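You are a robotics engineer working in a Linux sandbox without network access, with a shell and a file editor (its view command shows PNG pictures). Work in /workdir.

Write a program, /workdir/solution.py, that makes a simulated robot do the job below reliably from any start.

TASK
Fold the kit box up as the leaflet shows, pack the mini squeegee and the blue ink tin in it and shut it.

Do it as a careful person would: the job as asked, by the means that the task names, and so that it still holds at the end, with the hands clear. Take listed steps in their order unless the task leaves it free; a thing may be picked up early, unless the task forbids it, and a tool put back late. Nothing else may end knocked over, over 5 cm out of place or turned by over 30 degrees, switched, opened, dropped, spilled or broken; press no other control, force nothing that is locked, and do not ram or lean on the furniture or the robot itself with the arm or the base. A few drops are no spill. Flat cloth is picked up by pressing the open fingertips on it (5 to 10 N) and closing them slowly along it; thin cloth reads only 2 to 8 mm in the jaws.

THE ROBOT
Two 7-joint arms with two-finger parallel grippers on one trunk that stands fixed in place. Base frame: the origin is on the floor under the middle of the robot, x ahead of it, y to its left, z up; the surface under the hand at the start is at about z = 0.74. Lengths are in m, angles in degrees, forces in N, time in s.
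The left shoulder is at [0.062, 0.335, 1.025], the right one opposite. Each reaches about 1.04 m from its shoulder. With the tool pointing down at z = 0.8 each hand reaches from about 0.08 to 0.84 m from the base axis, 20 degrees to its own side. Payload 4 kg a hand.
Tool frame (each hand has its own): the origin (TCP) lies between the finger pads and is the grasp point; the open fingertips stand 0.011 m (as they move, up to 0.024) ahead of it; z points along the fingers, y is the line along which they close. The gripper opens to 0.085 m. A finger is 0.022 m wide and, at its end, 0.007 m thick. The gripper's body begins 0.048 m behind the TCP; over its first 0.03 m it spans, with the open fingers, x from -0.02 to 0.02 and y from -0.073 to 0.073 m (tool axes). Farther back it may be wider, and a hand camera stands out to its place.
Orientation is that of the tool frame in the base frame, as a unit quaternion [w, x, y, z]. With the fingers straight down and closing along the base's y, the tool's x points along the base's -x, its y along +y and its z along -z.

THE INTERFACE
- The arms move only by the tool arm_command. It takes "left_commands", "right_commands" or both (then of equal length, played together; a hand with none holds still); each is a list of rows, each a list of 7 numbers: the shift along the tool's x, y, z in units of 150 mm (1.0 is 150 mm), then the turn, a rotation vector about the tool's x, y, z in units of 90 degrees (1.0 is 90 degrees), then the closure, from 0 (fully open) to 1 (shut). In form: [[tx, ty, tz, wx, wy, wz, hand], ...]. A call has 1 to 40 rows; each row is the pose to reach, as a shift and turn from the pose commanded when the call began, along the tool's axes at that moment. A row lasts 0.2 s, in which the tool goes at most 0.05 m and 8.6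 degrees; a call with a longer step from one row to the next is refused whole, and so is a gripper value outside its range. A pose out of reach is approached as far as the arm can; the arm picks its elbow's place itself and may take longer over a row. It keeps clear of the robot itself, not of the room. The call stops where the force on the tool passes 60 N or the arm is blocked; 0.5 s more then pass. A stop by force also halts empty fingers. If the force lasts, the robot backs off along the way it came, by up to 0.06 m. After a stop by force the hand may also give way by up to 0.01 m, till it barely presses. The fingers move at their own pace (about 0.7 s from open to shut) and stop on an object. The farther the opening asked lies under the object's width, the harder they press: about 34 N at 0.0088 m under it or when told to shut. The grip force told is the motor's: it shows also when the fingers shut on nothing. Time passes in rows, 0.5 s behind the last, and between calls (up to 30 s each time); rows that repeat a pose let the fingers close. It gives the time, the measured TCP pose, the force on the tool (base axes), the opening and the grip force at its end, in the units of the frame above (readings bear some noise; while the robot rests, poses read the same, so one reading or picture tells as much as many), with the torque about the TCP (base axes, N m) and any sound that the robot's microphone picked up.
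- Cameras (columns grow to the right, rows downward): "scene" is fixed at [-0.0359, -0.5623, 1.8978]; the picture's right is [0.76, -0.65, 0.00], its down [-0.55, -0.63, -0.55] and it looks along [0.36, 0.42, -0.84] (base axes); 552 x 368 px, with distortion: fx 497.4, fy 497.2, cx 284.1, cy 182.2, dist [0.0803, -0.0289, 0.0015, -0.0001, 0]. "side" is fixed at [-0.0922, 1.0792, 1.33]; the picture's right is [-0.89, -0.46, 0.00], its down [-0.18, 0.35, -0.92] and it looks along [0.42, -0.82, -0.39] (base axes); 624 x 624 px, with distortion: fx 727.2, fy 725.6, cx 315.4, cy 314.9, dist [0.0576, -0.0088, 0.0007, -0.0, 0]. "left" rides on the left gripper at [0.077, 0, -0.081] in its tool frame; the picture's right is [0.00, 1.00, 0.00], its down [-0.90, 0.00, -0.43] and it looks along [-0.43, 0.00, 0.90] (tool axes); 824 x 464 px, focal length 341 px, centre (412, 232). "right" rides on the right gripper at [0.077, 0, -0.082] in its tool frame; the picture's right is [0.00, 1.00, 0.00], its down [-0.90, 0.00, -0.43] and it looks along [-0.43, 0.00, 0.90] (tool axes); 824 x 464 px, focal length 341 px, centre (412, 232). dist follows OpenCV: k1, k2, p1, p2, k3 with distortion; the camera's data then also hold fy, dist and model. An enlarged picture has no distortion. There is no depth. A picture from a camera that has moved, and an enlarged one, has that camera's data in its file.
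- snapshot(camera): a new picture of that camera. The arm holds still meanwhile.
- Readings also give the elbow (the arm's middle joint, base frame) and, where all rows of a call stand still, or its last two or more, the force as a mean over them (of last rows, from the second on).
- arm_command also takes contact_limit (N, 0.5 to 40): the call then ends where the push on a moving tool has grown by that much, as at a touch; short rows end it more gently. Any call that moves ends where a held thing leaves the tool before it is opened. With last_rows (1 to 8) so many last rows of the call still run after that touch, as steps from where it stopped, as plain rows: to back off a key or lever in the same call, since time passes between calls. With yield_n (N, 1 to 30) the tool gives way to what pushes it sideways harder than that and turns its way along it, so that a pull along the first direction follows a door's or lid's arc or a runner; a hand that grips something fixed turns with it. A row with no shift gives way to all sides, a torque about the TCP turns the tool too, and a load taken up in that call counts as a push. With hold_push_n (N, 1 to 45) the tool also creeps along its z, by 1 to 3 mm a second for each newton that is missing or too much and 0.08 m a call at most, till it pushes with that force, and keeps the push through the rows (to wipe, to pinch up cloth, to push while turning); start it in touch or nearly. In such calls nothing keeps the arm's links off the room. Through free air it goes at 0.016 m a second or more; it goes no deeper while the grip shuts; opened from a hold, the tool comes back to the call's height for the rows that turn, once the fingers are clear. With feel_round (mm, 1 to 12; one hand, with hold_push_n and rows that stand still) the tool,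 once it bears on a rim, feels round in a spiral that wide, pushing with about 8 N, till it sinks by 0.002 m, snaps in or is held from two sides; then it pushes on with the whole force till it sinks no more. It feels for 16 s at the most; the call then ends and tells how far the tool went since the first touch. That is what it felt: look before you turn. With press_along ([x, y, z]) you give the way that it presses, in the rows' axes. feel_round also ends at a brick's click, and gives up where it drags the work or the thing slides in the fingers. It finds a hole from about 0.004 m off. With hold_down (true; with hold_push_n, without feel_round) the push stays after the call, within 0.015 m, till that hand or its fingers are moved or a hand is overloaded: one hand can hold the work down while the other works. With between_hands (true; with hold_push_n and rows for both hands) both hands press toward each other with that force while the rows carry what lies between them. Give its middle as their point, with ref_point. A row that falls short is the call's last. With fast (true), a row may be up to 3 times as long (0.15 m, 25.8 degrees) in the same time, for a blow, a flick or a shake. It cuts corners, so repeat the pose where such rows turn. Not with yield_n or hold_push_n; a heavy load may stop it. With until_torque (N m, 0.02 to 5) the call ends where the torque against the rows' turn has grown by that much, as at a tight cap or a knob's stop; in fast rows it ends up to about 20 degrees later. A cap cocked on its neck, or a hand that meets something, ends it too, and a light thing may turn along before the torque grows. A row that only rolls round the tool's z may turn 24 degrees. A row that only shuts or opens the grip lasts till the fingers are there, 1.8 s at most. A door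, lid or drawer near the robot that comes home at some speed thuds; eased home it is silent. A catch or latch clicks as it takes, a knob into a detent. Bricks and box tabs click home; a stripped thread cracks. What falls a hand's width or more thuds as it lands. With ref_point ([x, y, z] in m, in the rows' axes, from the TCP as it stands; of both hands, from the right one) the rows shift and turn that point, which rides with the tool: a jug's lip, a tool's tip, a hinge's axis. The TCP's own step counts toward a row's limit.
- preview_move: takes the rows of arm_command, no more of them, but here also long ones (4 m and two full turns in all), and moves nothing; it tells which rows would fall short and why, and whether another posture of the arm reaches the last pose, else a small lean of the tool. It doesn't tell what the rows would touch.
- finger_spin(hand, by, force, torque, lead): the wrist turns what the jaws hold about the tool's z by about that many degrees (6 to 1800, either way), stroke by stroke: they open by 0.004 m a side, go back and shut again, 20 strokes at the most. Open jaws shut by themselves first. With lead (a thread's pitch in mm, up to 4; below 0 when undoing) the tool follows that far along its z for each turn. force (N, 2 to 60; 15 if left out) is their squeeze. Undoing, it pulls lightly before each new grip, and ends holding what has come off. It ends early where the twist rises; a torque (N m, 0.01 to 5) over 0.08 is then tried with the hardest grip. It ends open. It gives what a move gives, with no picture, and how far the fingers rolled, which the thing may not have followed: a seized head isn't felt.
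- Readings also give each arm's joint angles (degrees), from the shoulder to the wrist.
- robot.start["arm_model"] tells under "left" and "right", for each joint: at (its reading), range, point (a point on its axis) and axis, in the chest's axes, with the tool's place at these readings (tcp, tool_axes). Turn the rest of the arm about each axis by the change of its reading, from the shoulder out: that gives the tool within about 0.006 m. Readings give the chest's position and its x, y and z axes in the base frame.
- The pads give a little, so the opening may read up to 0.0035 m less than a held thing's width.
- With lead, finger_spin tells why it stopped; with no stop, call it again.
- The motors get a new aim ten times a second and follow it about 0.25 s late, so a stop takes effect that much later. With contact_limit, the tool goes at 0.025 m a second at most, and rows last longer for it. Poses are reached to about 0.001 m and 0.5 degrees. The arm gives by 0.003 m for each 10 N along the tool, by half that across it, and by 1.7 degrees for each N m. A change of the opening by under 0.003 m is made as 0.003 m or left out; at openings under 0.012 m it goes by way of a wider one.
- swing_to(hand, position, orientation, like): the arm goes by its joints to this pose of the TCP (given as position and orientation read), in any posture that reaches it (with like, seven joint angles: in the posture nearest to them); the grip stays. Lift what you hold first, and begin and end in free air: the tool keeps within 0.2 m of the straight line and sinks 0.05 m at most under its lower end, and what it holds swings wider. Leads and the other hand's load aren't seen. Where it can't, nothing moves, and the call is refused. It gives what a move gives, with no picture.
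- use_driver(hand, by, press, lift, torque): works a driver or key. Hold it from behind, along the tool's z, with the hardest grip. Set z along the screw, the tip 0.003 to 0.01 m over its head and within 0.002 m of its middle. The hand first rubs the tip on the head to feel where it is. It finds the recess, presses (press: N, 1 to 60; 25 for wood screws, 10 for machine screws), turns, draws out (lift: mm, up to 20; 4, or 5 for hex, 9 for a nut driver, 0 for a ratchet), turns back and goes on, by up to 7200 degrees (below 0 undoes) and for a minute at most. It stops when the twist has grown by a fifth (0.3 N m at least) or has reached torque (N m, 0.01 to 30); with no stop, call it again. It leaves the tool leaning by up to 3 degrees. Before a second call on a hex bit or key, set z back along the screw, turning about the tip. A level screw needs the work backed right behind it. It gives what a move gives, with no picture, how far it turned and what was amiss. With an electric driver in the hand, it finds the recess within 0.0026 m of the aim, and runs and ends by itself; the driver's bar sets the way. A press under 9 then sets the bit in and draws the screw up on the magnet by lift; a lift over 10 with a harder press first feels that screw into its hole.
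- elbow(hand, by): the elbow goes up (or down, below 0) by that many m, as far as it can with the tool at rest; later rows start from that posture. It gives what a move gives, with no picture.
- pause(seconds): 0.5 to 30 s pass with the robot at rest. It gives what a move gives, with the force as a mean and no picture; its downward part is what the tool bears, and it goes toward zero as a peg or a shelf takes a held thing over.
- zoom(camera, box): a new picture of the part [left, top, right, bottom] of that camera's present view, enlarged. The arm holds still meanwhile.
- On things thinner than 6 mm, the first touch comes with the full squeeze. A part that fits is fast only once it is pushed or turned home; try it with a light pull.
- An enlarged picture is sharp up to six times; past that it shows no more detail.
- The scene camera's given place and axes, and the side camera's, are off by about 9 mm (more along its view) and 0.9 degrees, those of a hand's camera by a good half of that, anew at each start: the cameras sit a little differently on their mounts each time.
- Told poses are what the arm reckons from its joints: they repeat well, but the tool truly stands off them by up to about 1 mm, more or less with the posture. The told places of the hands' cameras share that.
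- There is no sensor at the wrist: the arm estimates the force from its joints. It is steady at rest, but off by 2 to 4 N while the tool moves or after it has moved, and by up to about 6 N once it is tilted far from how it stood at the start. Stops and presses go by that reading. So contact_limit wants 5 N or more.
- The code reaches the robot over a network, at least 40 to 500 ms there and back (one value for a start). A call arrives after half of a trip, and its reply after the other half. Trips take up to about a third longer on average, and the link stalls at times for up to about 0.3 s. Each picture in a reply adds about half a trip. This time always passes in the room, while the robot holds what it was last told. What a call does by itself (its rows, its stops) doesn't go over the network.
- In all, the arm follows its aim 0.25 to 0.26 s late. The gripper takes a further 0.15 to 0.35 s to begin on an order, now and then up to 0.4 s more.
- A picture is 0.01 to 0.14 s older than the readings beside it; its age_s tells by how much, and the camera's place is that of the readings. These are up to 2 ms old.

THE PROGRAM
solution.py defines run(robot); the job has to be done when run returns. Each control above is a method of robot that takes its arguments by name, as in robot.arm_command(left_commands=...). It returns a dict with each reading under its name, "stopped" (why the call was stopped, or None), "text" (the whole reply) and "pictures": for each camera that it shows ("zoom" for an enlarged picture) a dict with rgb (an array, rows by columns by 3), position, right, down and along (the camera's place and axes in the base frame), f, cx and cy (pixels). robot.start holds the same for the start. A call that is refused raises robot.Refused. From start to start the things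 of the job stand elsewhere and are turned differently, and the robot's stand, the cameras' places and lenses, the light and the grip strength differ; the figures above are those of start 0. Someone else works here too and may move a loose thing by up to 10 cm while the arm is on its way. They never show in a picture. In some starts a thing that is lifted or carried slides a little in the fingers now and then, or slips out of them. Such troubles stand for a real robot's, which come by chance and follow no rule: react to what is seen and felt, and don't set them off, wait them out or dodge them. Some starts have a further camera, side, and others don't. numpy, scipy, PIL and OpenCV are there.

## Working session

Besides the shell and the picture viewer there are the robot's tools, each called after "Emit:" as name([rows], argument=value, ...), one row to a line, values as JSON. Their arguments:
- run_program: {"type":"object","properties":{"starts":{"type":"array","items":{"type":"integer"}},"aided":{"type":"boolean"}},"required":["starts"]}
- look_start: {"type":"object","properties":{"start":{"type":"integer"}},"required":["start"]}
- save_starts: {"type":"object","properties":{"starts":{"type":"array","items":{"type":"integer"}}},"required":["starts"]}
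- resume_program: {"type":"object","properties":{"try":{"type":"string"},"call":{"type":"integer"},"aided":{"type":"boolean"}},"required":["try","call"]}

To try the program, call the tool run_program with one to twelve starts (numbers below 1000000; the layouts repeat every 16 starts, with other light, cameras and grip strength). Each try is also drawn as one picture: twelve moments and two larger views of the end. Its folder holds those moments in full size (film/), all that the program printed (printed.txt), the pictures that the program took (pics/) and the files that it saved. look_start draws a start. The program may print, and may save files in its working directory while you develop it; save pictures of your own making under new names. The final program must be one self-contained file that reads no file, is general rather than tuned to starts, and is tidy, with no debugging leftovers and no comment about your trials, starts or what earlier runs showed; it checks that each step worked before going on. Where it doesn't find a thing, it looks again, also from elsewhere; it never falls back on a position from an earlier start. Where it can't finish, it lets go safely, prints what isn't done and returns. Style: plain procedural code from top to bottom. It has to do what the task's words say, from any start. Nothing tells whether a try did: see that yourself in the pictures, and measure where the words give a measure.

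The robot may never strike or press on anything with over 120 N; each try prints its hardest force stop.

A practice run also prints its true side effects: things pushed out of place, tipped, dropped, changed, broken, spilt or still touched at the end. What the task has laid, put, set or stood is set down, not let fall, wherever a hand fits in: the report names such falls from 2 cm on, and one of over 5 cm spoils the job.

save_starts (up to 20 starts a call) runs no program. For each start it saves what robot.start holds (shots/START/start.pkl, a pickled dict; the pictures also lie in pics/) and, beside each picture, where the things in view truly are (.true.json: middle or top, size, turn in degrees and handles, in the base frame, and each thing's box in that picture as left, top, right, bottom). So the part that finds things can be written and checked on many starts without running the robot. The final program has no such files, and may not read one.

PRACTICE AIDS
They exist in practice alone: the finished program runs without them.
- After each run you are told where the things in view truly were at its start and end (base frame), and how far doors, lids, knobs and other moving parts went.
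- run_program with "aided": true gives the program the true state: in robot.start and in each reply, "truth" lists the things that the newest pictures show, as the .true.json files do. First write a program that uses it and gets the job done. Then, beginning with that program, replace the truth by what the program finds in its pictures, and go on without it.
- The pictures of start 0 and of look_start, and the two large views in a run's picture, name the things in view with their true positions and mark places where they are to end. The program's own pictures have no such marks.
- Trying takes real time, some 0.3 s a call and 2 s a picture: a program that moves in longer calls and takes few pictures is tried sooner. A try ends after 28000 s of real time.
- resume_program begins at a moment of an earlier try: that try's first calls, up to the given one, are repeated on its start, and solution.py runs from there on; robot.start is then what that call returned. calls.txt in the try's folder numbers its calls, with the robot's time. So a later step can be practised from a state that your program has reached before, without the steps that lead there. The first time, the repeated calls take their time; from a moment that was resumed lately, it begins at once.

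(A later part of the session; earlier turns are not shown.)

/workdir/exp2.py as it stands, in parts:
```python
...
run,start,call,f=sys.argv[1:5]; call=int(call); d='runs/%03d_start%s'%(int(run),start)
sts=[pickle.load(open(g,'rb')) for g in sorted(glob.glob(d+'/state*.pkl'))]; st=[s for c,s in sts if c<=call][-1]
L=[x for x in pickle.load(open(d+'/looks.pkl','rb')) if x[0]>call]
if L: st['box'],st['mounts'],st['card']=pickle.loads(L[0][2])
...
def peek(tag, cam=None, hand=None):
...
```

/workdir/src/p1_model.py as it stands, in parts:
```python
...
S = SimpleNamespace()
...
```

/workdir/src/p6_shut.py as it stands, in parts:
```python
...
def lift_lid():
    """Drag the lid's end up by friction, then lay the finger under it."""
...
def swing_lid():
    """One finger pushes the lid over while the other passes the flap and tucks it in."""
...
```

Emit:
run_program(starts=[1,12,3,4,6,15], aided=true)

```text
start 1: the program ran to its end; ended at 1002 s after 399 calls; force stops 0; side effects: none; picture: runs/055_start1/film.png
truly, at the start (base frame, m): kit box middle [0.473, 0.141, 0.741], turned -177.0 degrees; mini squeegee middle [0.422, -0.268, 0.748], turned -22.0 degrees; kit box inside top [0.473, 0.14, 0.743], turned -177.0 degrees; blue ink tin middle [0.354, -0.185, 0.748], turned 89.0 degrees; kit box front wall middle [0.468, 0.242, 0.741], turned to -0.0 degrees (shut 90.0, open 0.0); kit box wall top middle [0.467, 0.274, 0.741], turned to -0.0 degrees (shut 90.0, open 0.0); kit box left front ear middle [0.584, 0.244, 0.741], turned to -0.0 degrees (shut 90.0, open 0.0); kit box inner wall middle [0.465, 0.306, 0.741], turned to -0.0 degrees (shut 90.0, open 0.0); kit box left side middle [0.588, 0.147, 0.741], turned to -0.0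 degrees (shut 90.0, open 0.0); kit box right front ear middle [0.353, 0.234, 0.741], turned to -0.0 degrees (shut 90.0, open 0.0); kit box lid flap middle [0.486, -0.145, 0.741], turned to -0.0 degrees (shut 90.0, open 0.0); kit box right side middle [0.357, 0.136, 0.741], turned to -0.0 degrees (shut 90.0, open 0.0); box leaflet middle [0.727, 0.074, 0.873], turned -89.0 degrees; kit box back wall middle [0.477, 0.041, 0.741], turned to -0.0 degrees (shut 90.0, open 0.0); kit box right lid wing middle [0.378, -0.063, 0.741], turned to 0.0 degrees (shut 90.0, open 0.0); kit box left back ear middle [0.593, 0.049, 0.741], turned to 0.0 degrees (shut 90.0, open 0.0)
truly, at the end (base frame, m): kit box middle [0.436, 0.0, 0.741], turned 179.0 degrees; mini squeegee middle [0.439, -0.01, 0.751], turned -2.0 degrees; kit box inside top [0.436, -0.002, 0.743], turned 179.0 degrees; blue ink tin middle [0.44, 0.037, 0.751], turned -176.0 degrees; lid middle [0.78, -0.5, 0.821], turned -85.0 degrees; kit box lid middle [0.434, -0.103, 0.847], turned to 56.5 degrees (shut 90.0, open 0.0); empty teal ink tub middle [0.78, -0.5, 0.781], turned -85.0 degrees; kit box lid flap middle [0.434, -0.072, 0.926], turned to 45.9 degrees (shut 90.0, open 0.0); kit box left lid wing middle [0.511, -0.083, 0.847], turned to 103.6 degrees (shut 90.0, open 0.0); kit box right lid wing middle [0.357, -0.08, 0.847], turned to 103.6 degrees (shut 90.0, open 0.0); kit box back wall middle [0.434, -0.093, 0.761], turned to 42.9 degrees (shut 90.0, open 0.0); kit box wall top middle [0.437, 0.069, 0.799], turned to 94.0 degrees (shut 90.0, open 0.0); kit box front wall middle [0.438, 0.072, 0.771], turned to 89.6 degrees (shut 90.0, open 0.0); kit box left back ear middle [0.491, -0.07, 0.77],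 turned to 88.8 degrees (shut 90.0, open 0.0); kit box left front ear middle [0.494, 0.067, 0.77], turned to 89.6 degrees (shut 90.0, open 0.0); kit box inner wall middle [0.437, 0.065, 0.77], turned to 85.3 degrees (shut 90.0, open 0.0)
truly, parts that move: kit box front wall turns from 90 (shut) to 0 (open) degrees: -0 at the start, -0.1 to 90.5 on the way, 89.6 at the end; kit box wall top turns from 90 (shut) to 0 (open) degrees: -0 at the start, -0.3 to 98.1 on the way, 94 at the end; kit box left front ear turns from 90 (shut) to 0 (open) degrees: -0 at the start, -74.1 to 147.4 on the way, 89.6 at the end; kit box inner wall turns from 90 (shut) to 0 (open) degrees: -0 at the start, -4.7 to 99.8 on the way, 85.3 at the end; kit box left side turns from 90 (shut) to 0 (open) degrees: -0 at the start, -0 to 159.7 on the way, 91.3 at the end; kit box right front ear turns from 90 (shut) to 0 (open) degrees: -0 at the start, -72.4 to 146 on the way, 89.6 at the end; kit box lid flap turns from 90 (shut) to 0 (open) degrees: -0 at the start, -0 to 101.1 on the way, 45.9 at the end; kit box right side turns from 90 (shut) to 0 (open) degrees: -0 at the start, -0 to 159.2 on the way, 91.3 at the end
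Stopped: the lid does not stay shut. Not done: shutting the lid.

start 12: the program ran to its end; ended at 781 s after 307 calls; force stops 0; side effects: none; picture: runs/055_start12/film.png
truly, at the start (base frame, m): kit box middle [0.476, 0.139, 0.741], turned -8.0 degrees; mini squeegee middle [0.454, -0.241, 0.748], turned -89.0 degrees; kit box inside top [0.477, 0.141, 0.743], turned -8.0 degrees; blue ink tin middle [0.452, -0.135, 0.748], turned -110.0 degrees; kit box back wall middle [0.49, 0.239, 0.741], turned to -0.0 degrees (shut 90.0, open 0.0); kit box lid middle [0.503, 0.334, 0.741], turned to 0.0 degrees (shut 90.0, open 0.0); kit box left back ear middle [0.375, 0.251, 0.741], turned to 0.0 degrees (shut 90.0, open 0.0); kit box right back ear middle [0.604, 0.221, 0.741], turned to 0.0 degrees (shut 90.0, open 0.0); kit box left lid wing middle [0.4, 0.351, 0.741], turned to 0.0 degrees (shut 90.0, open 0.0); kit box right lid wing middle [0.606, 0.323, 0.741], turned to 0.0 degrees (shut 90.0, open 0.0); kit box left side middle [0.362, 0.155, 0.741], turned to -0.0 degrees (shut 90.0, open 0.0); kit box right side middle [0.591, 0.124, 0.741], turned to -0.0 degrees (shut 90.0, open 0.0); kit box lid flap middle [0.515, 0.424, 0.741], turned to -0.0 degrees (shut 90.0, open 0.0); kit box front wall middle [0.463, 0.039, 0.741], turned to -0.0 degrees (shut 90.0, open 0.0); kit box inner wall middle [0.454, -0.024, 0.741], turned to -0.0 degrees (shut 90.0, open 0.0); kit box left front ear middle [0.349, 0.058, 0.741], turned to -0.0 degrees (shut 90.0, open 0.0)
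truly, at the end (base frame, m): kit box middle [0.484, 0.009, 0.741], turned -3.0 degrees; mini squeegee middle [0.488, 0.041, 0.751], turned 177.0 degrees; kit box inside top [0.484, 0.011, 0.743], turned -3.0 degrees; blue ink tin middle [0.483, -0.01, 0.751], turned -63.0 degrees; kit box back wall middle [0.488, 0.081, 0.771], turned to 87.9 degrees (shut 90.0, open 0.0); kit box left back ear middle [0.43, 0.08, 0.771], turned to 89.5 degrees (shut 90.0, open 0.0); kit box wall top middle [0.481, -0.06, 0.799], turned to 91.9 degrees (shut 90.0, open 0.0); kit box right back ear middle [0.545, 0.074, 0.771], turned to 89.5 degrees (shut 90.0, open 0.0); kit box front wall middle [0.481, -0.063, 0.771], turned to 89.5 degrees (shut 90.0, open 0.0); kit box right front ear middle [0.538, -0.062, 0.771], turned to 89.6 degrees (shut 90.0, open 0.0); kit box inner wall middle [0.481, -0.056, 0.771], turned to 87.4 degrees (shut 90.0, open 0.0); kit box lid flap middle [0.481, -0.051, 0.774], turned to 87.2 degrees (shut 90.0, open 0.0); kit box left front ear middle [0.424, -0.057, 0.771], turned to 89.6 degrees (shut 90.0, open 0.0); lid middle [0.88, -0.5, 0.821], turned -85.0 degrees
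truly, parts that move: kit box back wall turns from 90 (shut) to 0 (open) degrees: -0 at the start, -0.2 to 90.4 on the way, 87.9 at the end; kit box lid turns from 90 (shut) to 0 (open) degrees: 0 at the start, -0.3 to 92.6 on the way, 92.6 at the end; kit box left back ear turns from 90 (shut) to 0 (open) degrees: 0 at the start, -73.6 to 152.7 on the way, 89.5 at the end; kit box right back ear turns from 90 (shut) to 0 (open) degrees: 0 at the start, -73.4 to 144.8 on the way, 89.5 at the end; kit box left lid wing turns from 90 (shut) to 0 (open) degrees: 0 at the start, 0 to 163.9 on the way, 96.7 at the end; kit box right lid wing turns from 90 (shut) to 0 (open) degrees: 0 at the start, 0 to 164.9 on the way, 97.3 at the end; kit box left side turns from 90 (shut) to 0 (open) degrees: -0 at the start, -0 to 159.6 on the way, 89.9 at the end; kit box right side turns from 90 (shut) to 0 (open) degrees: -0 at the start, -0 to 159.5 on the way, 89.9 at the end
The box is folded, packed and shut.

start 3: the program ran to its end; ended at 883 s after 360 calls; force stops 1, the hardest at 60 N; side effects: none; picture: runs/055_start3/film.png
truly, at the start (base frame, m): kit box middle [0.439, 0.116, 0.741], turned -24.0 degrees; mini squeegee middle [0.322, -0.205, 0.748], turned 167.0 degrees; kit box inside top [0.44, 0.117, 0.743], turned -24.0 degrees; blue ink tin middle [0.471, -0.19, 0.748], turned 46.0 degrees; kit box back wall middle [0.48, 0.208, 0.741], turned to -0.0 degrees (shut 90.0, open 0.0); kit box right back ear middle [0.584, 0.159, 0.741], turned to 0.0 degrees (shut 90.0, open 0.0); kit box lid middle [0.518, 0.296, 0.741], turned to 0.0 degrees (shut 90.0, open 0.0); kit box right side middle [0.545, 0.069, 0.741], turned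 to -0.0 degrees (shut 90.0, open 0.0); kit box right lid wing middle [0.614, 0.257, 0.741], turned to 0.0 degrees (shut 90.0, open 0.0); box leaflet middle [0.745, 0.218, 0.873], turned -99.0 degrees; kit box left back ear middle [0.373, 0.252, 0.741], turned to 0.0 degrees (shut 90.0, open 0.0); kit box left lid wing middle [0.424, 0.34, 0.741], turned to 0.0 degrees (shut 90.0, open 0.0); kit box left side middle [0.333, 0.162, 0.741], turned to -0.0 degrees (shut 90.0, open 0.0); kit box lid flap middle [0.554, 0.379, 0.741], turned to -0.0 degrees (shut 90.0, open 0.0); kit box front wall middle [0.399, 0.023, 0.741], turned to -0.0 degrees (shut 90.0, open 0.0); kit box right front ear middle [0.506, -0.02, 0.741], turned to -0.0 degrees (shut 90.0, open 0.0)
truly, at the end (base frame, m): kit box middle [0.427, 0.007, 0.741], turned -4.0 degrees; mini squeegee middle [0.432, 0.038, 0.751], turned 176.0 degrees; kit box inside top [0.427, 0.009, 0.743], turned -4.0 degrees; blue ink tin middle [0.427, -0.013, 0.751], turned 111.0 degrees; box leaflet middle [0.745, 0.218, 0.873], turned -99.0 degrees; lid middle [0.83, -0.4, 0.821], turned -85.0 degrees; empty teal ink tub middle [0.83, -0.4, 0.781], turned -85.0 degrees; kit box back wall middle [0.433, 0.079, 0.771], turned to 87.9 degrees (shut 90.0, open 0.0); kit box right back ear middle [0.489, 0.071, 0.771], turned to 89.5 degrees (shut 90.0, open 0.0); kit box wall top middle [0.422, -0.061, 0.799], turned to 93.3 degrees (shut 90.0, open 0.0); kit box right front ear middle [0.479, -0.066, 0.771], turned to 89.6 degrees (shut 90.0, open 0.0); kit box left back ear middle [0.375, 0.08, 0.771], turned to 89.5 degrees (shut 90.0, open 0.0); kit box front wall middle [0.421, -0.065, 0.771], turned to 89.5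 degrees (shut 90.0, open 0.0); kit box inner wall middle [0.422, -0.058, 0.77], turned to 86.1 degrees (shut 90.0, open 0.0); kit box lid flap middle [0.422, -0.053, 0.774], turned to 87.2 degrees (shut 90.0, open 0.0); kit box left front ear middle [0.365, -0.057, 0.771], turned to 89.6 degrees (shut 90.0, open 0.0)
truly, parts that move: kit box back wall turns from 90 (shut) to 0 (open) degrees: -0 at the start, -2.4 to 90.4 on the way, 87.9 at the end; kit box right back ear turns from 90 (shut) to 0 (open) degrees: 0 at the start, -75.7 to 148.5 on the way, 89.5 at the end; kit box lid turns from 90 (shut) to 0 (open) degrees: 0 at the start, -1.1 to 92.7 on the way, 92.5 at the end; kit box right side turns from 90 (shut) to 0 (open) degrees: -0 at the start, -0 to 160.2 on the way, 89.8 at the end; kit box right lid wing turns from 90 (shut) to 0 (open) degrees: 0 at the start, 0 to 166.3 on the way, 98.3 at the end; kit box left back ear turns from 90 (shut) to 0 (open) degrees: 0 at the start, -73.8 to 154.5 on the way, 89.5 at the end; kit box left lid wing turns from 90 (shut) to 0 (open) degrees: 0 at the start, 0 to 165.6 on the way, 98.1 at the end; kit box left side turns from 90 (shut) to 0 (open) degrees: -0 at the start, -0 to 159.6 on the way, 89.8 at the end
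The box is folded, packed and shut.

start 4: the program ran to its end; ended at 835 s after 349 calls; force stops 1, the hardest at 60 N; side effects: none; picture: runs/055_start4/film.png
truly, at the start (base frame, m): kit box middle [0.39, 0.287, 0.741], turned 28.0 degrees; mini squeegee middle [0.497, 0.011, 0.748], turned 145.0 degrees; kit box inside top [0.389, 0.288, 0.743], turned 28.0 degrees; blue ink tin middle [0.28, -0.041, 0.748], turned 1.0 degrees; kit box right back ear middle [0.447, 0.427, 0.741], turned to 0.0 degrees (shut 90.0, open 0.0); kit box right lid wing middle [0.388, 0.512, 0.741], turned to 0.0 degrees (shut 90.0, open 0.0); kit box right side middle [0.492, 0.341, 0.741], turned to -0.0 degrees (shut 90.0, open 0.0); kit box back wall middle [0.343, 0.376, 0.741], turned to -0.0 degrees (shut 90.0, open 0.0); kit box lid middle [0.298, 0.46, 0.741], turned to -0.0 degrees (shut 90.0, open 0.0); kit box lid flap middle [0.256, 0.54, 0.741], turned to 0.0 degrees (shut 90.0, open 0.0); kit box right front ear middle [0.538, 0.255, 0.741], turned to -0.0 degrees (shut 90.0, open 0.0); lid middle [0.83, -0.3, 0.821], turned -85.0 degrees; kit box left lid wing middle [0.205, 0.414, 0.741], turned to 0.0 degrees (shut 90.0, open 0.0); kit box left back ear middle [0.243, 0.319, 0.741], turned to 0.0 degrees (shut 90.0, open 0.0); kit box front wall middle [0.437, 0.198, 0.741], turned to -0.0 degrees (shut 90.0, open 0.0); box leaflet middle [0.786, 0.313, 0.873], turned -84.0 degrees
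truly, at the end (base frame, m): kit box middle [0.481, 0.014, 0.741], turned -1.0 degrees; mini squeegee middle [0.485, 0.045, 0.751], turned 179.0 degrees; kit box inside top [0.481, 0.015, 0.743], turned -1.0 degrees; blue ink tin middle [0.482, -0.007, 0.751], turned 35.0 degrees; box leaflet middle [0.786, 0.313, 0.873], turned -84.0 degrees; kit box back wall middle [0.482, 0.086, 0.771], turned to 87.9 degrees (shut 90.0, open 0.0); lid middle [0.83, -0.3, 0.821], turned -85.0 degrees; kit box left back ear middle [0.425, 0.083, 0.771], turned to 89.5 degrees (shut 90.0, open 0.0); kit box right back ear middle [0.539, 0.081, 0.771], turned to 89.5 degrees (shut 90.0, open 0.0); kit box wall top middle [0.479, -0.055, 0.8], turned to 89.1 degrees (shut 90.0, open 0.0); empty teal ink tub middle [0.83, -0.3, 0.781], turned -85.0 degrees; kit box front wall middle [0.479, -0.058, 0.771], turned to 89.5 degrees (shut 90.0, open 0.0); kit box right front ear middle [0.537, -0.056, 0.771], turned to 89.6 degrees (shut 90.0, open 0.0); kit box inner wall middle [0.48, -0.051, 0.771], turned to 90.2 degrees (shut 90.0, open 0.0); kit box left front ear middle [0.422, -0.054, 0.771], turned to 89.6 degrees (shut 90.0, open 0.0); kit box lid flap middle [0.48, -0.047, 0.773], turned to 86.9 degrees (shut 90.0, open 0.0)
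truly, parts that move: kit box right back ear turns from 90 (shut) to 0 (open) degrees: 0 at the start, -75.1 to 144.5 on the way, 89.5 at the end; kit box right lid wing turns from 90 (shut) to 0 (open) degrees: 0 at the start, 0 to 166.4 on the way, 98.4 at the end; kit box right side turns from 90 (shut) to 0 (open) degrees: -0 at the start, -0 to 160.1 on the way, 89.9 at the end; kit box back wall turns from 90 (shut) to 0 (open) degrees: -0 at the start, -0.2 to 90.4 on the way, 87.9 at the end; kit box lid turns from 90 (shut) to 0 (open) degrees: -0 at the start, -0.4 to 93.1 on the way, 93 at the end; kit box lid flap turns from 90 (shut) to 0 (open) degrees: 0 at the start, 0 to 117.8 on the way, 86.9 at the end; kit box right front ear turns from 90 (shut) to 0 (open) degrees: -0 at the start, -75.2 to 147 on the way, 89.6 at the end; kit box left lid wing turns from 90 (shut) to 0 (open) degrees: 0 at the start, 0 to 166.2 on the way, 98.3 at the end
The box is folded, packed and shut.

start 6: the program ran to its end; ended at 789 s after 340 calls; force stops 2, the hardest at 60 N; side effects: none; picture: runs/055_start6/film.png
truly, at the start (base frame, m): kit box middle [0.435, 0.26, 0.741], turned 140.0 degrees; mini squeegee middle [0.245, -0.172, 0.748], turned -110.0 degrees; kit box inside top [0.434, 0.259, 0.743], turned 140.0 degrees; blue ink tin middle [0.381, -0.071, 0.748], turned 98.0 degrees; kit box inner wall middle [0.541, 0.387, 0.741], turned to -0.0 degrees (shut 90.0, open 0.0); kit box right front ear middle [0.409, 0.409, 0.741], turned to -0.0 degrees (shut 90.0, open 0.0); kit box wall top middle [0.521, 0.362, 0.741], turned to -0.0 degrees (shut 90.0, open 0.0); kit box front wall middle [0.5, 0.338, 0.741],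 turned to -0.0 degrees (shut 90.0, open 0.0); kit box right side middle [0.346, 0.335, 0.741], turned to -0.0 degrees (shut 90.0, open 0.0); kit box left lid wing middle [0.386, 0.041, 0.741], turned to 0.0 degrees (shut 90.0, open 0.0); kit box left front ear middle [0.586, 0.261, 0.741], turned to -0.0 degrees (shut 90.0, open 0.0); kit box left back ear middle [0.46, 0.111, 0.741], turned to 0.0 degrees (shut 90.0, open 0.0); kit box left side middle [0.523, 0.186, 0.741], turned to -0.0 degrees (shut 90.0, open 0.0); kit box right back ear middle [0.284, 0.26, 0.741], turned to 0.0 degrees (shut 90.0, open 0.0); box leaflet middle [0.744, 0.209, 0.873], turned -90.0 degrees; kit box back wall middle [0.37, 0.183, 0.741], turned to -0.0 degrees (shut 90.0, open 0.0)
truly, at the end (base frame, m): kit box middle [0.455, 0.0, 0.741], turned 179.0 degrees; mini squeegee middle [0.457, -0.028, 0.751], turned 179.0 degrees; kit box inside top [0.455, -0.001, 0.743], turned 179.0 degrees; blue ink tin middle [0.456, 0.028, 0.751], turned 146.0 degrees; lid middle [0.78, -0.4, 0.821], turned -85.0 degrees; empty teal ink tub middle [0.78, -0.4, 0.781], turned -85.0 degrees; box leaflet middle [0.744, 0.209, 0.873], turned -90.0 degrees; kit box wall top middle [0.456, 0.069, 0.8], turned to 88.6 degrees (shut 90.0, open 0.0); kit box front wall middle [0.456, 0.072, 0.771], turned to 89.5 degrees (shut 90.0, open 0.0); kit box back wall middle [0.454, -0.072, 0.771], turned to 87.8 degrees (shut 90.0, open 0.0); kit box left back ear middle [0.511, -0.069, 0.771], turned to 89.5 degrees (shut 90.0, open 0.0); kit box left front ear middle [0.513, 0.068, 0.771], turned to 89.6 degrees (shut 90.0, open 0.0); kit box inner wall middle [0.456, 0.065, 0.771], turned to 91.3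 degrees (shut 90.0, open 0.0); kit box lid flap middle [0.456, 0.061, 0.776], turned to 87.4 degrees (shut 90.0, open 0.0); kit box right front ear middle [0.399, 0.07, 0.771], turned to 89.6 degrees (shut 90.0, open 0.0); kit box right back ear middle [0.397, -0.067, 0.771], turned to 89.5 degrees (shut 90.0, open 0.0)
truly, parts that move: kit box inner wall turns from 90 (shut) to 0 (open) degrees: -0 at the start, -1.8 to 115.8 on the way, 91.3 at the end; kit box right front ear turns from 90 (shut) to 0 (open) degrees: -0 at the start, -72.8 to 148.6 on the way, 89.6 at the end; kit box wall top turns from 90 (shut) to 0 (open) degrees: -0 at the start, -0.3 to 96.7 on the way, 88.6 at the end; kit box front wall turns from 90 (shut) to 0 (open) degrees: -0 at the start, -0.1 to 90.5 on the way, 89.5 at the end; kit box right side turns from 90 (shut) to 0 (open) degrees: -0 at the start, -0 to 159.3 on the way, 89.9 at the end; kit box left lid wing turns from 90 (shut) to 0 (open) degrees: 0 at the start, 0 to 166.8 on the way, 98.8 at the end; kit box left front ear turns from 90 (shut) to 0 (open) degrees: -0 at the start, -75.9 to 145.5 on the way, 89.6 at the end; kit box left back ear turns from 90 (shut) to 0 (open) degrees: 0 at the start, -75.9 to 145.8 on the way, 89.5 at the end
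The box is folded, packed and shut.

start 15: the program ran to its end; ended at 925 s after 337 calls; force stops 0; side effects: none; picture: runs/055_start15/film.png
truly, at the start (base frame, m): kit box middle [0.607, 0.122, 0.741], turned 20.0 degrees; mini squeegee middle [0.403, -0.041, 0.748], turned 41.0 degrees; kit box inside top [0.606, 0.123, 0.743], turned 20.0 degrees; blue ink tin middle [0.539, -0.19, 0.748], turned -159.0 degrees; kit box left back ear middle [0.465, 0.174, 0.741], turned to 0.0 degrees (shut 90.0, open 0.0); kit box left side middle [0.498, 0.082, 0.741], turned to -0.0 degrees (shut 90.0, open 0.0); kit box left lid wing middle [0.442, 0.274, 0.741], turned to 0.0 degrees (shut 90.0, open 0.0); kit box left front ear middle [0.531, -0.009, 0.741], turned to -0.0 degrees (shut 90.0, open 0.0); kit box back wall middle [0.573, 0.216, 0.741], turned to -0.0 degrees (shut 90.0, open 0.0); kit box lid middle [0.54, 0.306, 0.741], turned to 0.0 degrees (shut 90.0, open 0.0); kit box inner wall middle [0.663, -0.034, 0.741], turned to -0.0 degrees (shut 90.0, open 0.0); kit box wall top middle [0.652, -0.004, 0.741], turned to -0.0 degrees (shut 90.0, open 0.0); kit box lid flap middle [0.51, 0.392, 0.741], turned to -0.0 degrees (shut 90.0, open 0.0); kit box front wall middle [0.641, 0.027, 0.741], turned to -0.0 degrees (shut 90.0, open 0.0); kit box right back ear middle [0.683, 0.253, 0.741], turned to 0.0 degrees (shut 90.0, open 0.0); kit box right lid wing middle [0.637, 0.345, 0.741], turned to 0.0 degrees (shut 90.0, open 0.0)
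truly, at the end (base frame, m): kit box middle [0.515, 0.01, 0.741], turned 2.0 degrees; mini squeegee middle [0.515, 0.037, 0.751], turned 2.0 degrees; kit box inside top [0.515, 0.012, 0.743], turned 2.0 degrees; blue ink tin middle [0.518, -0.015, 0.751], turned -89.0 degrees; kit box back wall middle [0.513, 0.083, 0.771], turned to 88.0 degrees (shut 90.0, open 0.0); kit box left back ear middle [0.456, 0.077, 0.771], turned to 89.5 degrees (shut 90.0, open 0.0); kit box wall top middle [0.517, -0.059, 0.799], turned to 91.7 degrees (shut 90.0, open 0.0); kit box right back ear middle [0.571, 0.08, 0.771], turned to 89.5 degrees (shut 90.0, open 0.0); kit box front wall middle [0.517, -0.062, 0.771], turned to 89.5 degrees (shut 90.0, open 0.0); kit box left front ear middle [0.46, -0.06, 0.771], turned to 89.6 degrees (shut 90.0, open 0.0); kit box inner wall middle [0.517, -0.055, 0.771], turned to 87.6 degrees (shut 90.0, open 0.0); kit box lid flap middle [0.517, -0.05, 0.771], turned to 86.0 degrees (shut 90.0, open 0.0); kit box right front ear middle [0.574, -0.057, 0.771], turned to 89.6 degrees (shut 90.0, open 0.0)
truly, parts that move: kit box left back ear turns from 90 (shut) to 0 (open) degrees: 0 at the start, -71.3 to 149.8 on the way, 89.5 at the end; kit box left side turns from 90 (shut) to 0 (open) degrees: -0 at the start, -0 to 158.8 on the way, 90 at the end; kit box left lid wing turns from 90 (shut) to 0 (open) degrees: 0 at the start, 0 to 166.3 on the way, 98.6 at the end; kit box left front ear turns from 90 (shut) to 0 (open) degrees: -0 at the start, -71.3 to 146.3 on the way, 89.6 at the end; kit box back wall turns from 90 (shut) to 0 (open) degrees: -0 at the start, -0.2 to 90.4 on the way, 88 at the end; kit box lid turns from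 90 (shut) to 0 (open) degrees: 0 at the start, -0.4 to 94 on the way, 93.9 at the end; kit box inner wall turns from 90 (shut) to 0 (open) degrees: -0 at the start, -6.6 to 98.9 on the way, 87.6 at the end; kit box wall top turns from 90 (shut) to 0 (open) degrees: -0 at the start, -0.3 to 98.2 on the way, 91.7 at the end
The box is folded, packed and shut.
```

```bash
cd /workdir && grep -h ">>" runs/055_start*/log.txt | cut -c1-170 | head -20; echo; sed -n '/STEP 4/,$p' runs/055_start1/log.txt | cut -c1-210 | grep -v sight; grep -H "raise_sides\|fold_ears\|raise_wings" runs/055_start*/log.txt | grep -v STEP | sed 's/runs.055_//; s/.log.txt//; s/(.*err [-0-9.]* [-0-9.]* [-0-9.]*//' | cut -c1-110 | awk '{$2="";$3="";print}' | head -14
```

```text
165 t=402 >> roll_inner_wall:1032 fold_front:1051 ['heard: click, click']
167 t=427 >> roll_inner_wall:1032 fold_front:1051 ['heard: click, click']
188 t=502 >> roll_inner_wall:1032 fold_front:1051 ['heard: click, click']
 56 t=101 >> slide_blank:676 ['stopped in row 2 (left hand): the force on the tool passed its limit at 60 N (the readings are from after the stop); the commanded pose is 
217 t=524 >> press_wall_top:1000 roll_inner_wall:1041 fol ['heard: click, click']
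 59 t=104 >> slide_blank:676 ['stopped in row 2 (left hand): the force on the tool passed its limit at 60 N (the readings are from after the stop); the commanded pose is 
191 t=449 >> roll_inner_wall:1032 fold_front:1051 ['heard: click, click']
 51 t=92 >> slide_blank:676 ['stopped in row 4 (right hand): the force on the tool passed its limit at 60 N (the readings are from after the stop); the commanded pose is 
 72 t=126 >> slide_blank:676 ['stopped in row 3 (left hand): the force on the tool passed its limit at 60 N (the readings are from after the stop); the commanded pose is 
203 t=460 >> roll_inner_wall:1032 fold_front:1051 ['heard: click, click']

172 t=421 STEP 4 raise_wings
178 t=436 hold         103/2 (436.7 6.9 0.6) err 1.4 -0.8 0.0
182 t=443 hold         101/2 (437.2 5.8 0.6) err 1.4 -0.7 -0.0
192 t=476 raise_wings  92/1 (437.1 3.7 1.3) err 1.4 -0.7 0.0 w-=101/100
196 t=481 hold         108/0 (436.7 4.4 1.1) err 1.4 -0.7 -0.0 e-+=89/86
200 t=488 hold         90/1 (436.5 3.8 1.3) err 1.1 -0.6 0.0
210 t=521 raise_wings  87/0 (437.1 2.6 1.1) err 0.9 -0.9 0.1 w+=101/100
210 t=521 STEP 5 raise_flap
214 t=526 hold         107/0 (437.3 3.1 1.0) err 1.7 -0.9 -0.3
218 t=532 hold         105/0 (437.3 3.1 1.0) err 1.5 -0.6 -0.1
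228 t=561 raise_flap   70/3 (438.3 1.9 0.9) err 1.9 -1.7 -0.3 flap=57/56 s+=92/90
228 t=561 STEP 6 pack_items
233 t=570 look_into_box 116/0 (438.0 4.0 1.1) err 1.6 0.3 -0.0 e++=82/88
248 t=598 look_into_box 108/0 (437.9 4.1 1.1) err 1.5 0.4 -0.0
273 t=644 look_into_box 106/1 (438.0 3.9 1.1) err 1.6 0.3 -0.0
273 t=644 STEP 7 shut_lid
277 t=653 hold         109/0 (438.0 4.1 1.1) err 1.6 0.5 -0.0 e++=79/88
281 t=660 hold         114/1 (438.0 3.9 1.0) err 1.6 0.3 -0.0
308 t=742 inspect_lid  245/3 (437.2 2.2 0.3) err 1.1 -0.4 0.1 front=90/90 top=86/93 back=41/42 lid=53/52 flap=59/46 w-=97/104 w+=100/104 e+-=82/90 e++=88/?
311 t=750 hold         254/1 (437.2 2.0 0.4) err 0.8 -0.6 0.1 top=83/93 flap=55/46 w-=94/104
315 t=756 hold         229/0 (437.6 1.7 0.3) err 1.4 -0.9 0.1 top=81/93 flap=51/46 s-=92/91 w-=91/104
337 t=824 inspect_lid  279/10 (437.0 1.1 -0.4) err 1.4 -0.2 0.0 top=78/94 inner=90/86 lid=57/55 flap=24/46 w-=88/104
340 t=832 hold         279/11 (437.0 1.0 -0.3) err 1.4 -0.3 0.0 top=75/94 w-=85/104
344 t=839 hold         270/11 (436.8 1.1 -0.4) err 1.2 -0.3 -0.0 s-=95/91 w-=82/104
366 t=906 inspect_lid  286/9 (437.0 0.7 -0.8) err 1.1 -0.6 -0.1 top=72/94 w-=79/104 e--=82/90
369 t=914 hold         281/9 (437.0 0.8 -0.6) err 1.2 -0.3 0.1 w-=76/104
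373 t=921 hold         265/9 (437.0 0.2 -0.8) err 1.2 -0.8 -0.0 top=69/94 s-=98/91
395 t=989 inspect_lid  270/3 (437.0 -0.5 -1.4) err 1.1 -0.4 0.1 flap=59/46 w-=72/104
399 t=1002 END clicks 2
start1:   raise_sides 119/4 s-=96/95 e--=-39/-41 e-+=-41/-41
start1:106   130/3 s+=96/95 e+-=-40/-42 e++=-42/-42
start1:116   124/0 s-=90/89 e-+=86/87 s+=92/91 e++=85/89
start1:138   103/0 e--=85/86 s+=89/89 e+-=85/88
start1:192   92/1 w-=101/100
start1:210   87/0 w+=101/100
start12:   raise_sides 119/0 s-=97/95 e--=-38/-42 e-+=-42/-42
start12:107   133/0 s+=96/95 e+-=-38/-42 e++=-41/-42
start12:117   124/0 s-=87/86 e-+=85/91 s+=88/87 e++=85/86
start12:140   111/0 s-=89/89 e--=85/88 e+-=86/87
start12:194   100/0 w-=99/98
start12:212   104/0 w+=99/99 e++=83/86
start15:109   128/0 s-=96/95 e--=-40/-40 e-+=-40/-40
start15:129   141/0 s+=96/96 e+-=-43/-43 e++=-43/-43
```

View /workdir/runs/055_start1/film.png

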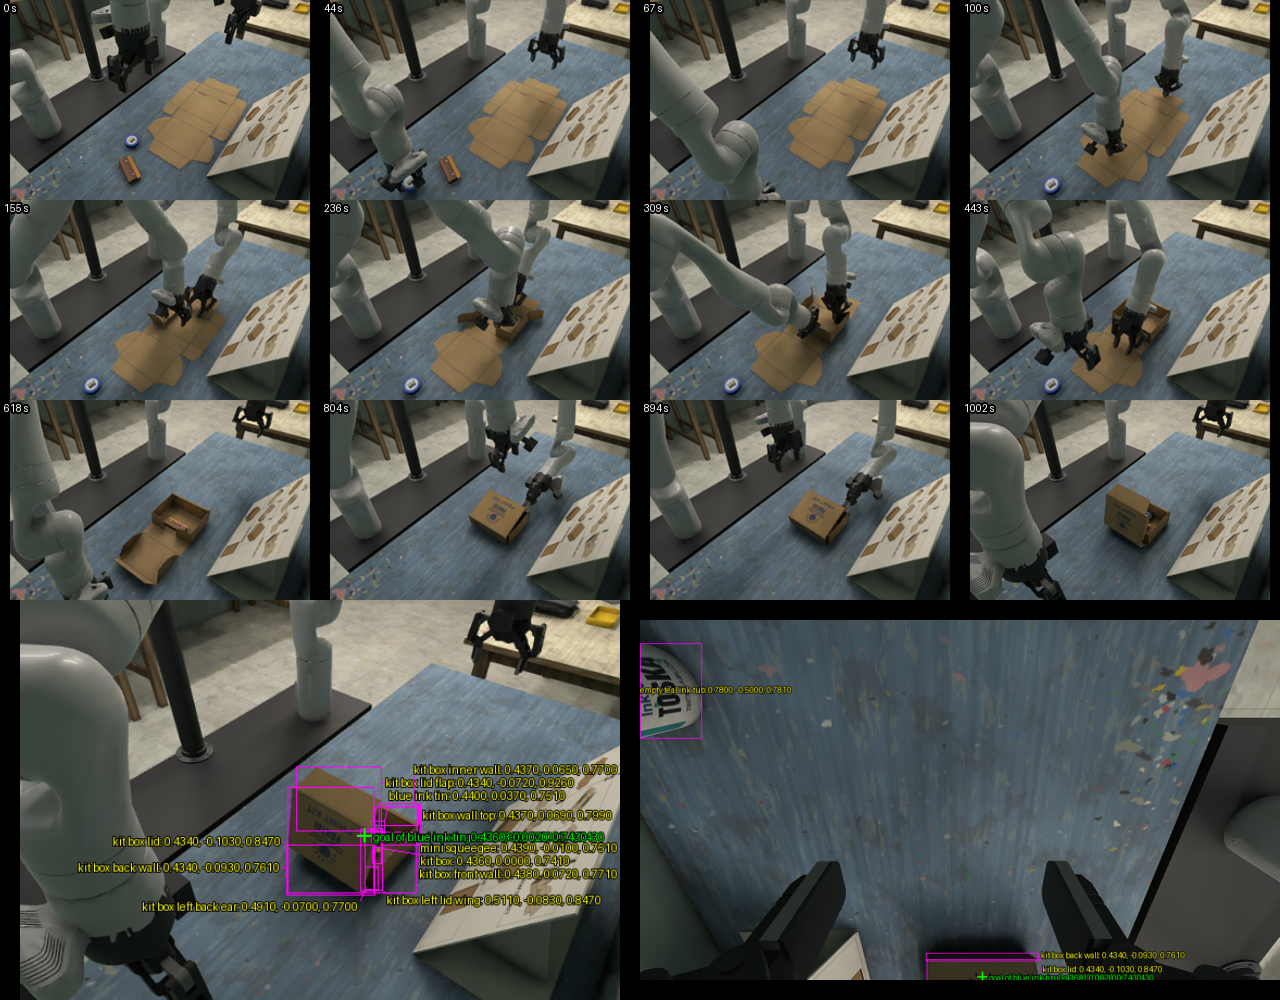

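```bash
cd /workdir && awk '$1>=277 && $1<=306' runs/055_start1/moves.txt | sed 's/shut_lid:[0-9]*//' | cut -c1-125; echo; n=$(grep "STEP 7" runs/055_start6/log.txt | awk '{print $1}'); grep swing_lid runs/055_start6/moves.txt | sed 's/shut_lid:[0-9]*//' | cut -c1-125;  sed -n '/STEP 5/,$p' runs/055_start6/log.txt | grep -v sight | cut -c1-150; sed -n '/STEP 6/,/STEP 7/p' runs/055_start1/log.txt | grep sight | cut -c1-150
```

```text
278 655.3 travel:307 hold:848  left [ 57.5 -87.8  93.7] [0.9 1.3 1.1] 0.0 [-13  61  -7 108 -77  68  76] 
279 657.9 touch:253 hold:849  left [ 57.9 -87.7  73.2] [0.1 1.1 2.2] 0.0 [-13  63  -7 107 -77  68  78] stopped in row 9 (left
280 659.6 press_down:316 hold:851  left [ 58.1 -87.5  70.9] [-2.1 -4.3 33.1] 0.0 [-14  65  -8 106 -77  69  80] 
282 664.1 travel:307 lift_lid:1138  right [ -0.3 270.8  37. ] [1.  0.6 0.1] 85.1 [ 11  36   7 118 -18  28  12] 
283 668.0 lift_lid:1139  right [ -0.4 224.6  21.3] [-0.2  2.9  0.3] 85.1 [ 18  38   7 117 -19  25   6] 
284 670.5 touch:253 lift_lid:1141  right [ -0.3 225.6  13.1] [0.3 2.1 1.6] 85.6 [ 18  39   7 117 -19  24   6] stopped in row 
285 672.0 lift_lid:1143  right [  0.4 221.9  13.8] [-1.3 17.2  4.4] 85.6 [ 18  39   7 117 -19  24   5] 
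286 674.5 lift_lid:1146  right [ -1.3 210.3  67.2] [-2.  13.2  1.4] 85.6 [ 22  32  10 115 -17  34   1] 
287 677.6 lift_lid:1147  right [  0.3 218.3 109.3] [-2.1  4.2 -2.4] 85.1 [-38  51 -24 112 -46  53  58] 
288 679.2 lift_lid:1149  right [  0.5 205.3 123.4] [-1.8  8.3 -0.2] 85.1 [-38  51 -26 113 -48  54  58] 
289 687.9 swing_lid:1165  right [ -0.5 -30.3 164.8] [1.2 1.8 0.4] 86.0 [-14  49 -41 116 -76  30  59] 
290 690.0 swing_lid:1166  right [ -0.5 -11.5 149.2] [-0.8  0.4 -0.4] 63.1 [ -8  42 -34 115 -66  30  44] 
291 692.3 swing_lid:1167  right [ -0.1 -29.6 140.1] [ 0.7  3.6 -0.3] 59.6 [ 45  33  14  98 -31  45 -12] 
292 695.1 swing_lid:1170  right [ -0.5 -21.7 128.5] [2.2 0.1 1. ] 62.5 [ 53  37  20  91 -21  52 -23] 
293 696.6 swing_lid:1170  right [ -0.8  -7.3 121.8] [ 0.5 -2.2  3.8] 63.6 [ 50  35  18  96 -23  48 -18] 
294 698.5 swing_lid:1170  right [ -0.9 -16.4 105.1] [ 0.4 -0.3  0.2] 62.7 [ 57  42  23  88 -17  56 -29] stopped in row 5 (rig
295 700.2 swing_lid:1170  right [ -0.9 -21.8  88.4] [-0.8 -1.1  3.4] 62.7 [ 62  48  26  79 -12  64 -36] 
296 702.5 swing_lid:1173  right [  0.6 -13.3 104.8] [1.2 2.2 0. ] 72.8 [ 29  35   0 106 -41  33   5] 
297 705.1 swing_lid:1175  right [  1.  -17.1  89.4] [-0.   6.9  3.8] 75.2 [ 36  37   5 103 -35  35  -4] 
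299 719.3 swing_lid:1177  right [  0.  -20.3  97.1] [-1.   1.  -1.3] 72.8 [ 36  36   5 103 -35  36  -4] 
300 722.0 swing_lid:1178  right [  0.  -20.7 286.4] [-1.  -0.2 -3. ] 72.4 [ 42  22  12  87 -24  64 -20] 
301 725.5 travel:307 inspect_lid:1183  right [-65.8  -0.3 280.5] [ 0.1  0.4 -1.9] 85.1 [41 15 -4 95 -3 60 48] 
302 729.0 travel:307 inspect_lid:1183  right [-131.4   20.2  238.6] [ 0.3  1.2 -1.2] 85.1 [ 43  14 -18 106  15  57 113] 
303 729.9 travel:302 inspect_lid:1184  left [ 57.5 -86.9  80.2] [-0.1  0.5 -1.4] 0.0 [-13  62  -8 107 -77  68  78] 
304 733.6 travel:307 inspect_lid:1184  left [  22.7 -194.5  154.5] [1.1 1.  0.3] 85.1 [ 11  26  17 113 -45  54 -20] 
305 736.2 travel:307 inspect_lid:1184  left [   0.4 -260.6  140.4] [0.6 1.9 1.2] 85.1 [ 38  25  39 114 -21  48 -79] 

318 724.8 swing_lid:1165  right [ -0.6 -30.7 164.7] [-2.1  1.4  2.6] 85.1 [-16  51 -45 114 -71  27  54] 
319 726.8 swing_lid:1166  right [  0.2 -10.6 148.8] [-2.3 -0.5  1.5] 62.2 [-10  44 -36 113 -62  28  41] 
320 728.4 swing_lid:1167  right [  0.  -28.5 139.8] [-1.4  1.1  1.2] 62.2 [ 42  34  13  96 -30  46 -13] 
321 730.2 swing_lid:1170  right [ -0.1 -21.  128.4] [-0.7 -1.8  3.3] 62.5 [ 51  38  19  89 -20  53 -24] 
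322 731.6 swing_lid:1170  right [ -0.6  -4.8 120.8] [-1.  -3.7  3.2] 62.5 [ 48  36  17  94 -22  48 -20] 
323 733.9 swing_lid:1170  right [ -0.4 -20.9  90.4] [-0.1 -3.2  2.6] 62.5 [ 59  49  25  78 -12  64 -36] 
324 736.3 swing_lid:1173  right [  0.2 -13.5 108.1] [-1.9 -1.   0.2] 72.5 [ 27  36  -2 104 -40  34   4] 
325 738.5 swing_lid:1175  right [ -0.  -19.8  90.2] [-0.5 -1.3  3.7] 72.5 [ 33  38   3 102 -36  35  -3] 
327 752.5 swing_lid:1177  right [ -0.2 -20.  100. ] [-1.5 -0.1 -0.5] 72.5 [ 34  37   3 101 -35  36  -4] 
328 755.2 swing_lid:1178  right [ -0.2 -17.9 290.7] [-1.   0.  -0.2] 72.5 [ 38  22  11  85 -25  64 -20] 
248 t=576 STEP 5 raise_flap
252 t=581 hold         105/0 (454.0 0.1 -0.5) err 0.4 -0.3 -0.1
256 t=589 hold         111/0 (454.2 0.0 -0.5) err -0.2 -0.4 0.0
266 t=616 raise_flap   95/0 (455.0 -2.9 -0.5) err -0.4 -2.5 -0.1 flap=60/57
266 t=616 STEP 6 pack_items
271 t=624 look_into_box 113/0 (454.7 0.6 -0.3) err 0.0 0.7 -0.1 e-+=85/87
286 t=651 look_into_box 113/0 (454.5 1.0 -0.3) err -0.1 1.1 -0.0 flap=64/57
302 t=683 look_into_box 109/0 (454.5 0.6 -0.2) err -0.1 0.6 0.0
302 t=683 STEP 7 shut_lid
306 t=691 hold         106/0 (454.9 0.7 -0.3) err 0.2 0.8 -0.0
310 t=698 hold         111/0 (454.8 0.9 -0.3) err 0.2 1.0 -0.1
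336 t=776 inspect_lid  277/0 (454.0 1.9 -0.7) err -0.8 1.7 -0.0 top=87/89 back=87/88 lid=92/92 flap=88/87 s-=83/90 e-+=82/90 e++=81/90
340 t=789 END clicks 2
235 t=574 sight gee pick_up [ 495.2 -395.7  172.2] err [-0.8  0.3  0.2] z=8 tilt=0
241 t=586 sight gee put_down None 
246 t=594 sight gee put_down [437.1 -26.7   0. ] err [-1.9  0.3 -1. ] z=11 tilt=0
250 t=602 sight tin pick_up [ 370.4 -374.5    0. ] err [-0.6  1.5 -0. ] z=8 tilt=0
257 t=613 sight tin pick_up [ 431.4 -424.5    0. ] err [-0.6 -0.5 -0. ] z=8 tilt=0
259 t=616 sight tin pick_up [ 431.4 -423.     0. ] err [-0.6  1.  -0. ] z=8 tilt=0
265 t=630 sight tin put_down [436.   26.8 121. ] err [-2.  -2.2 -0. ] z=82 tilt=0
270 t=637 sight tin put_down [438.7  26.7   0. ] err [-0.3 -3.3 -0. ] z=11 tilt=0
```

```bash
cd /workdir && ls runs/055_start1/pics/000_*; cat > tmp/e7.py <<'E'
_move = move
_WATCH=('back','lid','flap',('wing',-1),('wing',1),('side',-1),('side',1),('ear',-1,1),('ear',1,1)); _FOCUS=(0,0,70,150)
def move(*a, **k):
    r = _move(*a, **k); f = sys._getframe(1)
    if f.f_code.co_name in ('swing_lid',): peek('%s%d' % (f.f_code.co_name[:4], f.f_lineno), 'scene', S.rear)
    return r
def go():
    S.pressing = {S.front}; S.load = None
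    S.box.update({'back': 0, 'lid': 0}); lift_lid()
    swing_lid()
E
python3 exp2.py 55 1 280 tmp/e7.py; sed -i 's/^L=\[x for/L=[x for/' exp2.py; grep -n "L\[0\]" exp2.py
```

```text
runs/055_start1/pics/000_left.json
runs/055_start1/pics/000_left.png
runs/055_start1/pics/000_right.json
runs/055_start1/pics/000_right.png
runs/055_start1/pics/000_scene.json
runs/055_start1/pics/000_scene.png
runs/055_start1/pics/000_side.json
runs/055_start1/pics/000_side.png
055_start1 280
6:if L: st['box'],st['mounts'],st['card']=pickle.loads(L[0][2])
```

Emit:
resume_program(try="055_start1", call=280, aided=true)

```text
start 1: the program ran to its end; ended at 724 s after 28 calls; force stops 0; side effects: kit front is still touched; kit roll is still touched; picture: runs/056_start1/film.png
truly, at the start (base frame, m): kit box middle [0.473, 0.141, 0.741], turned -177.0 degrees; mini squeegee middle [0.422, -0.268, 0.748], turned -22.0 degrees; kit box inside top [0.473, 0.14, 0.743], turned -177.0 degrees; blue ink tin middle [0.354, -0.185, 0.748], turned 89.0 degrees; kit box front wall middle [0.468, 0.242, 0.741], turned to -0.0 degrees (shut 90.0, open 0.0); kit box wall top middle [0.467, 0.274, 0.741], turned to -0.0 degrees (shut 90.0, open 0.0); kit box left front ear middle [0.584, 0.244, 0.741], turned to -0.0 degrees (shut 90.0, open 0.0); kit box inner wall middle [0.465, 0.306, 0.741], turned to -0.0 degrees (shut 90.0, open 0.0); kit box left side middle [0.588, 0.147, 0.741], turned to -0.0 degrees (shut 90.0, open 0.0); kit box right front ear middle [0.353, 0.234, 0.741], turned to -0.0 degrees (shut 90.0, open 0.0); kit box lid flap middle [0.486, -0.145, 0.741], turned to -0.0 degrees (shut 90.0, open 0.0); kit box right side middle [0.357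, 0.136, 0.741], turned to -0.0 degrees (shut 90.0, open 0.0); box leaflet middle [0.727, 0.074, 0.873], turned -89.0 degrees; kit box back wall middle [0.477, 0.041, 0.741], turned to -0.0 degrees (shut 90.0, open 0.0); kit box right lid wing middle [0.378, -0.063, 0.741], turned to 0.0 degrees (shut 90.0, open 0.0); kit box left back ear middle [0.593, 0.049, 0.741], turned to 0.0 degrees (shut 90.0, open 0.0)
truly, at the end (base frame, m): kit box middle [0.436, 0.002, 0.741], turned 180.0 degrees; mini squeegee middle [0.437, -0.029, 0.751], turned 0.0 degrees; kit box inside top [0.436, 0.001, 0.743], turned 180.0 degrees; blue ink tin middle [0.439, 0.029, 0.751], turned -177.0 degrees; kit box left front ear middle [0.493, 0.07, 0.77], turned to 90.0 degrees (shut 90.0, open 0.0); kit box wall top middle [0.436, 0.07, 0.799], turned to 91.7 degrees (shut 90.0, open 0.0); kit box front wall middle [0.436, 0.074, 0.771], turned to 90.4 degrees (shut 90.0, open 0.0); kit box inner wall middle [0.436, 0.067, 0.771], turned to 87.7 degrees (shut 90.0, open 0.0); kit box lid flap middle [0.436, 0.063, 0.773], turned to 86.9 degrees (shut 90.0, open 0.0); kit box left lid wing middle [0.514, -0.002, 0.777], turned to 98.9 degrees (shut 90.0, open 0.0); kit box left side middle [0.522, 0.002, 0.771], turned to 90.1 degrees (shut 90.0, open 0.0); kit box lid middle [0.436, -0.005, 0.798], turned to 93.1 degrees (shut 90.0, open 0.0); kit box right front ear middle [0.379, 0.071, 0.77], turned to 90.0 degrees (shut 90.0, open 0.0); kit box left back ear middle [0.492, -0.066, 0.77], turned to 89.5 degrees (shut 90.0, open 0.0); kit box right lid wing middle [0.357, -0.001, 0.777], turned to 99.0 degrees (shut 90.0, open 0.0); kit box right side middle [0.349, 0.003, 0.771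], turned to 90.0 degrees (shut 90.0, open 0.0)
truly, parts that move: kit box front wall turns from 90 (shut) to 0 (open) degrees: -0 at the start, -0.1 to 90.5 on the way, 90.4 at the end; kit box wall top turns from 90 (shut) to 0 (open) degrees: -0 at the start, -0.3 to 98.1 on the way, 91.7 at the end; kit box left front ear turns from 90 (shut) to 0 (open) degrees: -0 at the start, -74.1 to 147.4 on the way, 90 at the end; kit box inner wall turns from 90 (shut) to 0 (open) degrees: -0 at the start, -4.7 to 99.8 on the way, 87.7 at the end; kit box left side turns from 90 (shut) to 0 (open) degrees: -0 at the start, -0 to 159.7 on the way, 90.1 at the end; kit box right front ear turns from 90 (shut) to 0 (open) degrees: -0 at the start, -72.4 to 146 on the way, 90 at the end; kit box lid flap turns from 90 (shut) to 0 (open) degrees: -0 at the start, -0 to 113.1 on the way, 86.9 at the end; kit box right side turns from 90 (shut) to 0 (open) degrees: -0 at the start, -0 to 159.2 on the way, 90 at the end
The box is folded, packed and shut.
```

```bash
cd /workdir && cut -c1-190 runs/056_start1/log.txt; cat mont.py | head -20
```

```text
289 t=688 swin1165   lid=58 flap=56 w-=100 w+=100 s-=90 s+=90 e++=90 w=85.1/0N [-0.   1.  -0.4] clicks 2 box [-2.   0.1  1. ] -180.0
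291 t=690 swin1166   back=90 lid=57 flap=56 w-=100 w+=100 s-=90 s+=90 w=62.5/0N [-0.7  0.1 -1.2] clicks 2 box [-2.   0.1  1. ] -180.0
293 t=693 swin1167   back=90 lid=56 flap=56 w-=100 w+=100 s-=90 s+=90 w=62.5/0N [-0.2  2.  -0.5] clicks 2 box [-2.   1.1  1. ] -180.0
295 t=695 swin1170   back=84 lid=63 flap=76 w-=100 w+=100 s-=90 s+=90 w=62.7/1N [ 0.7 -1.5  2. ] clicks 2 box [-2.   1.1  1. ] -180.0
297 t=697 swin1170   back=84 lid=62 flap=111 w-=100 w+=100 s-=90 s+=90 w=63.1/2N [ 0.5 -3.   1.4] clicks 2 box [-2.   1.1  1. ] -180.0
299 t=699 swin1170   back=86 lid=78 flap=113 w-=99 w+=99 s-=90 s+=90 w=63.1/2N [-0.3 -1.2  1.2] clicks 2 box [-2.   1.1  1. ] -180.0
301 t=702 swin1173   back=87 lid=80 flap=96 w-=99 w+=99 s-=90 s+=90 w=72.8/0N [ 0.3  1.4 -2.5] clicks 2 box [-2.   1.1  1. ] 180.0
303 t=705 swin1175   back=88 lid=93 flap=87 w-=99 w+=99 s-=90 s+=90 w=72.4/0N [ 1.1  2.  -0.2] clicks 2 box [-2.   1.1  1. ] 180.0
306 t=720 swin1177   back=88 lid=93 flap=87 w-=99 w+=99 s-=90 s+=90 w=72.8/0N [ 0.1  1.7 -2.9] clicks 2 box [-2.   1.1  1. ] 180.0
308 t=723 swin1178   lid=93 flap=87 w-=99 w+=99 s-=90 s+=90 e++=90 w=72.8/0N [-0.3  0.6 -2.6] clicks 2 box [-2.   2.1  1. ] 180.0
308 t=723 END clicks 2
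import sys,glob,cv2,numpy as np
run=sorted(glob.glob('runs/%03d_*'%int(sys.argv[1])))[0]
pat=sys.argv[2] if len(sys.argv)>2 else 'zoom'
cols=int(sys.argv[3]) if len(sys.argv)>3 else 3
fs=[f for f in sorted(glob.glob(run+'/pics/*.png')) if any(p in f.split('/')[-1] for p in pat.split(',')) and not f.split('/')[-1].startswith('000')] if pat!='film' else sorted(glob.glob(run+'/film/*.png'))
if len(sys.argv)>4: fs=eval('fs['+sys.argv[4]+']')
W=1500//cols; ims=[]
for f in fs:
    im=cv2.imread(f); H=int(W*im.shape[0]/im.shape[1]); im=cv2.resize(im,(W,H),interpolation=cv2.INTER_AREA)
    cv2.putText(im,f.split('/')[-1][:-4],(3,14),0,0.5,(0,255,255),1); ims.append(im)
rows=[]
for i in range(0,len(ims),cols):
    r=ims[i:i+cols]; H=max(x.shape[0] for x in r)
    r=[np.vstack([x,np.zeros((H-x.shape[0],W,3),np.uint8)]) for x in r]+[np.zeros((H,W,3),np.uint8)]*(cols-len(r))
    rows.append(np.hstack(r))
cv2.imwrite('tmp/a.png',np.vstack(rows)); print(len(fs))
```

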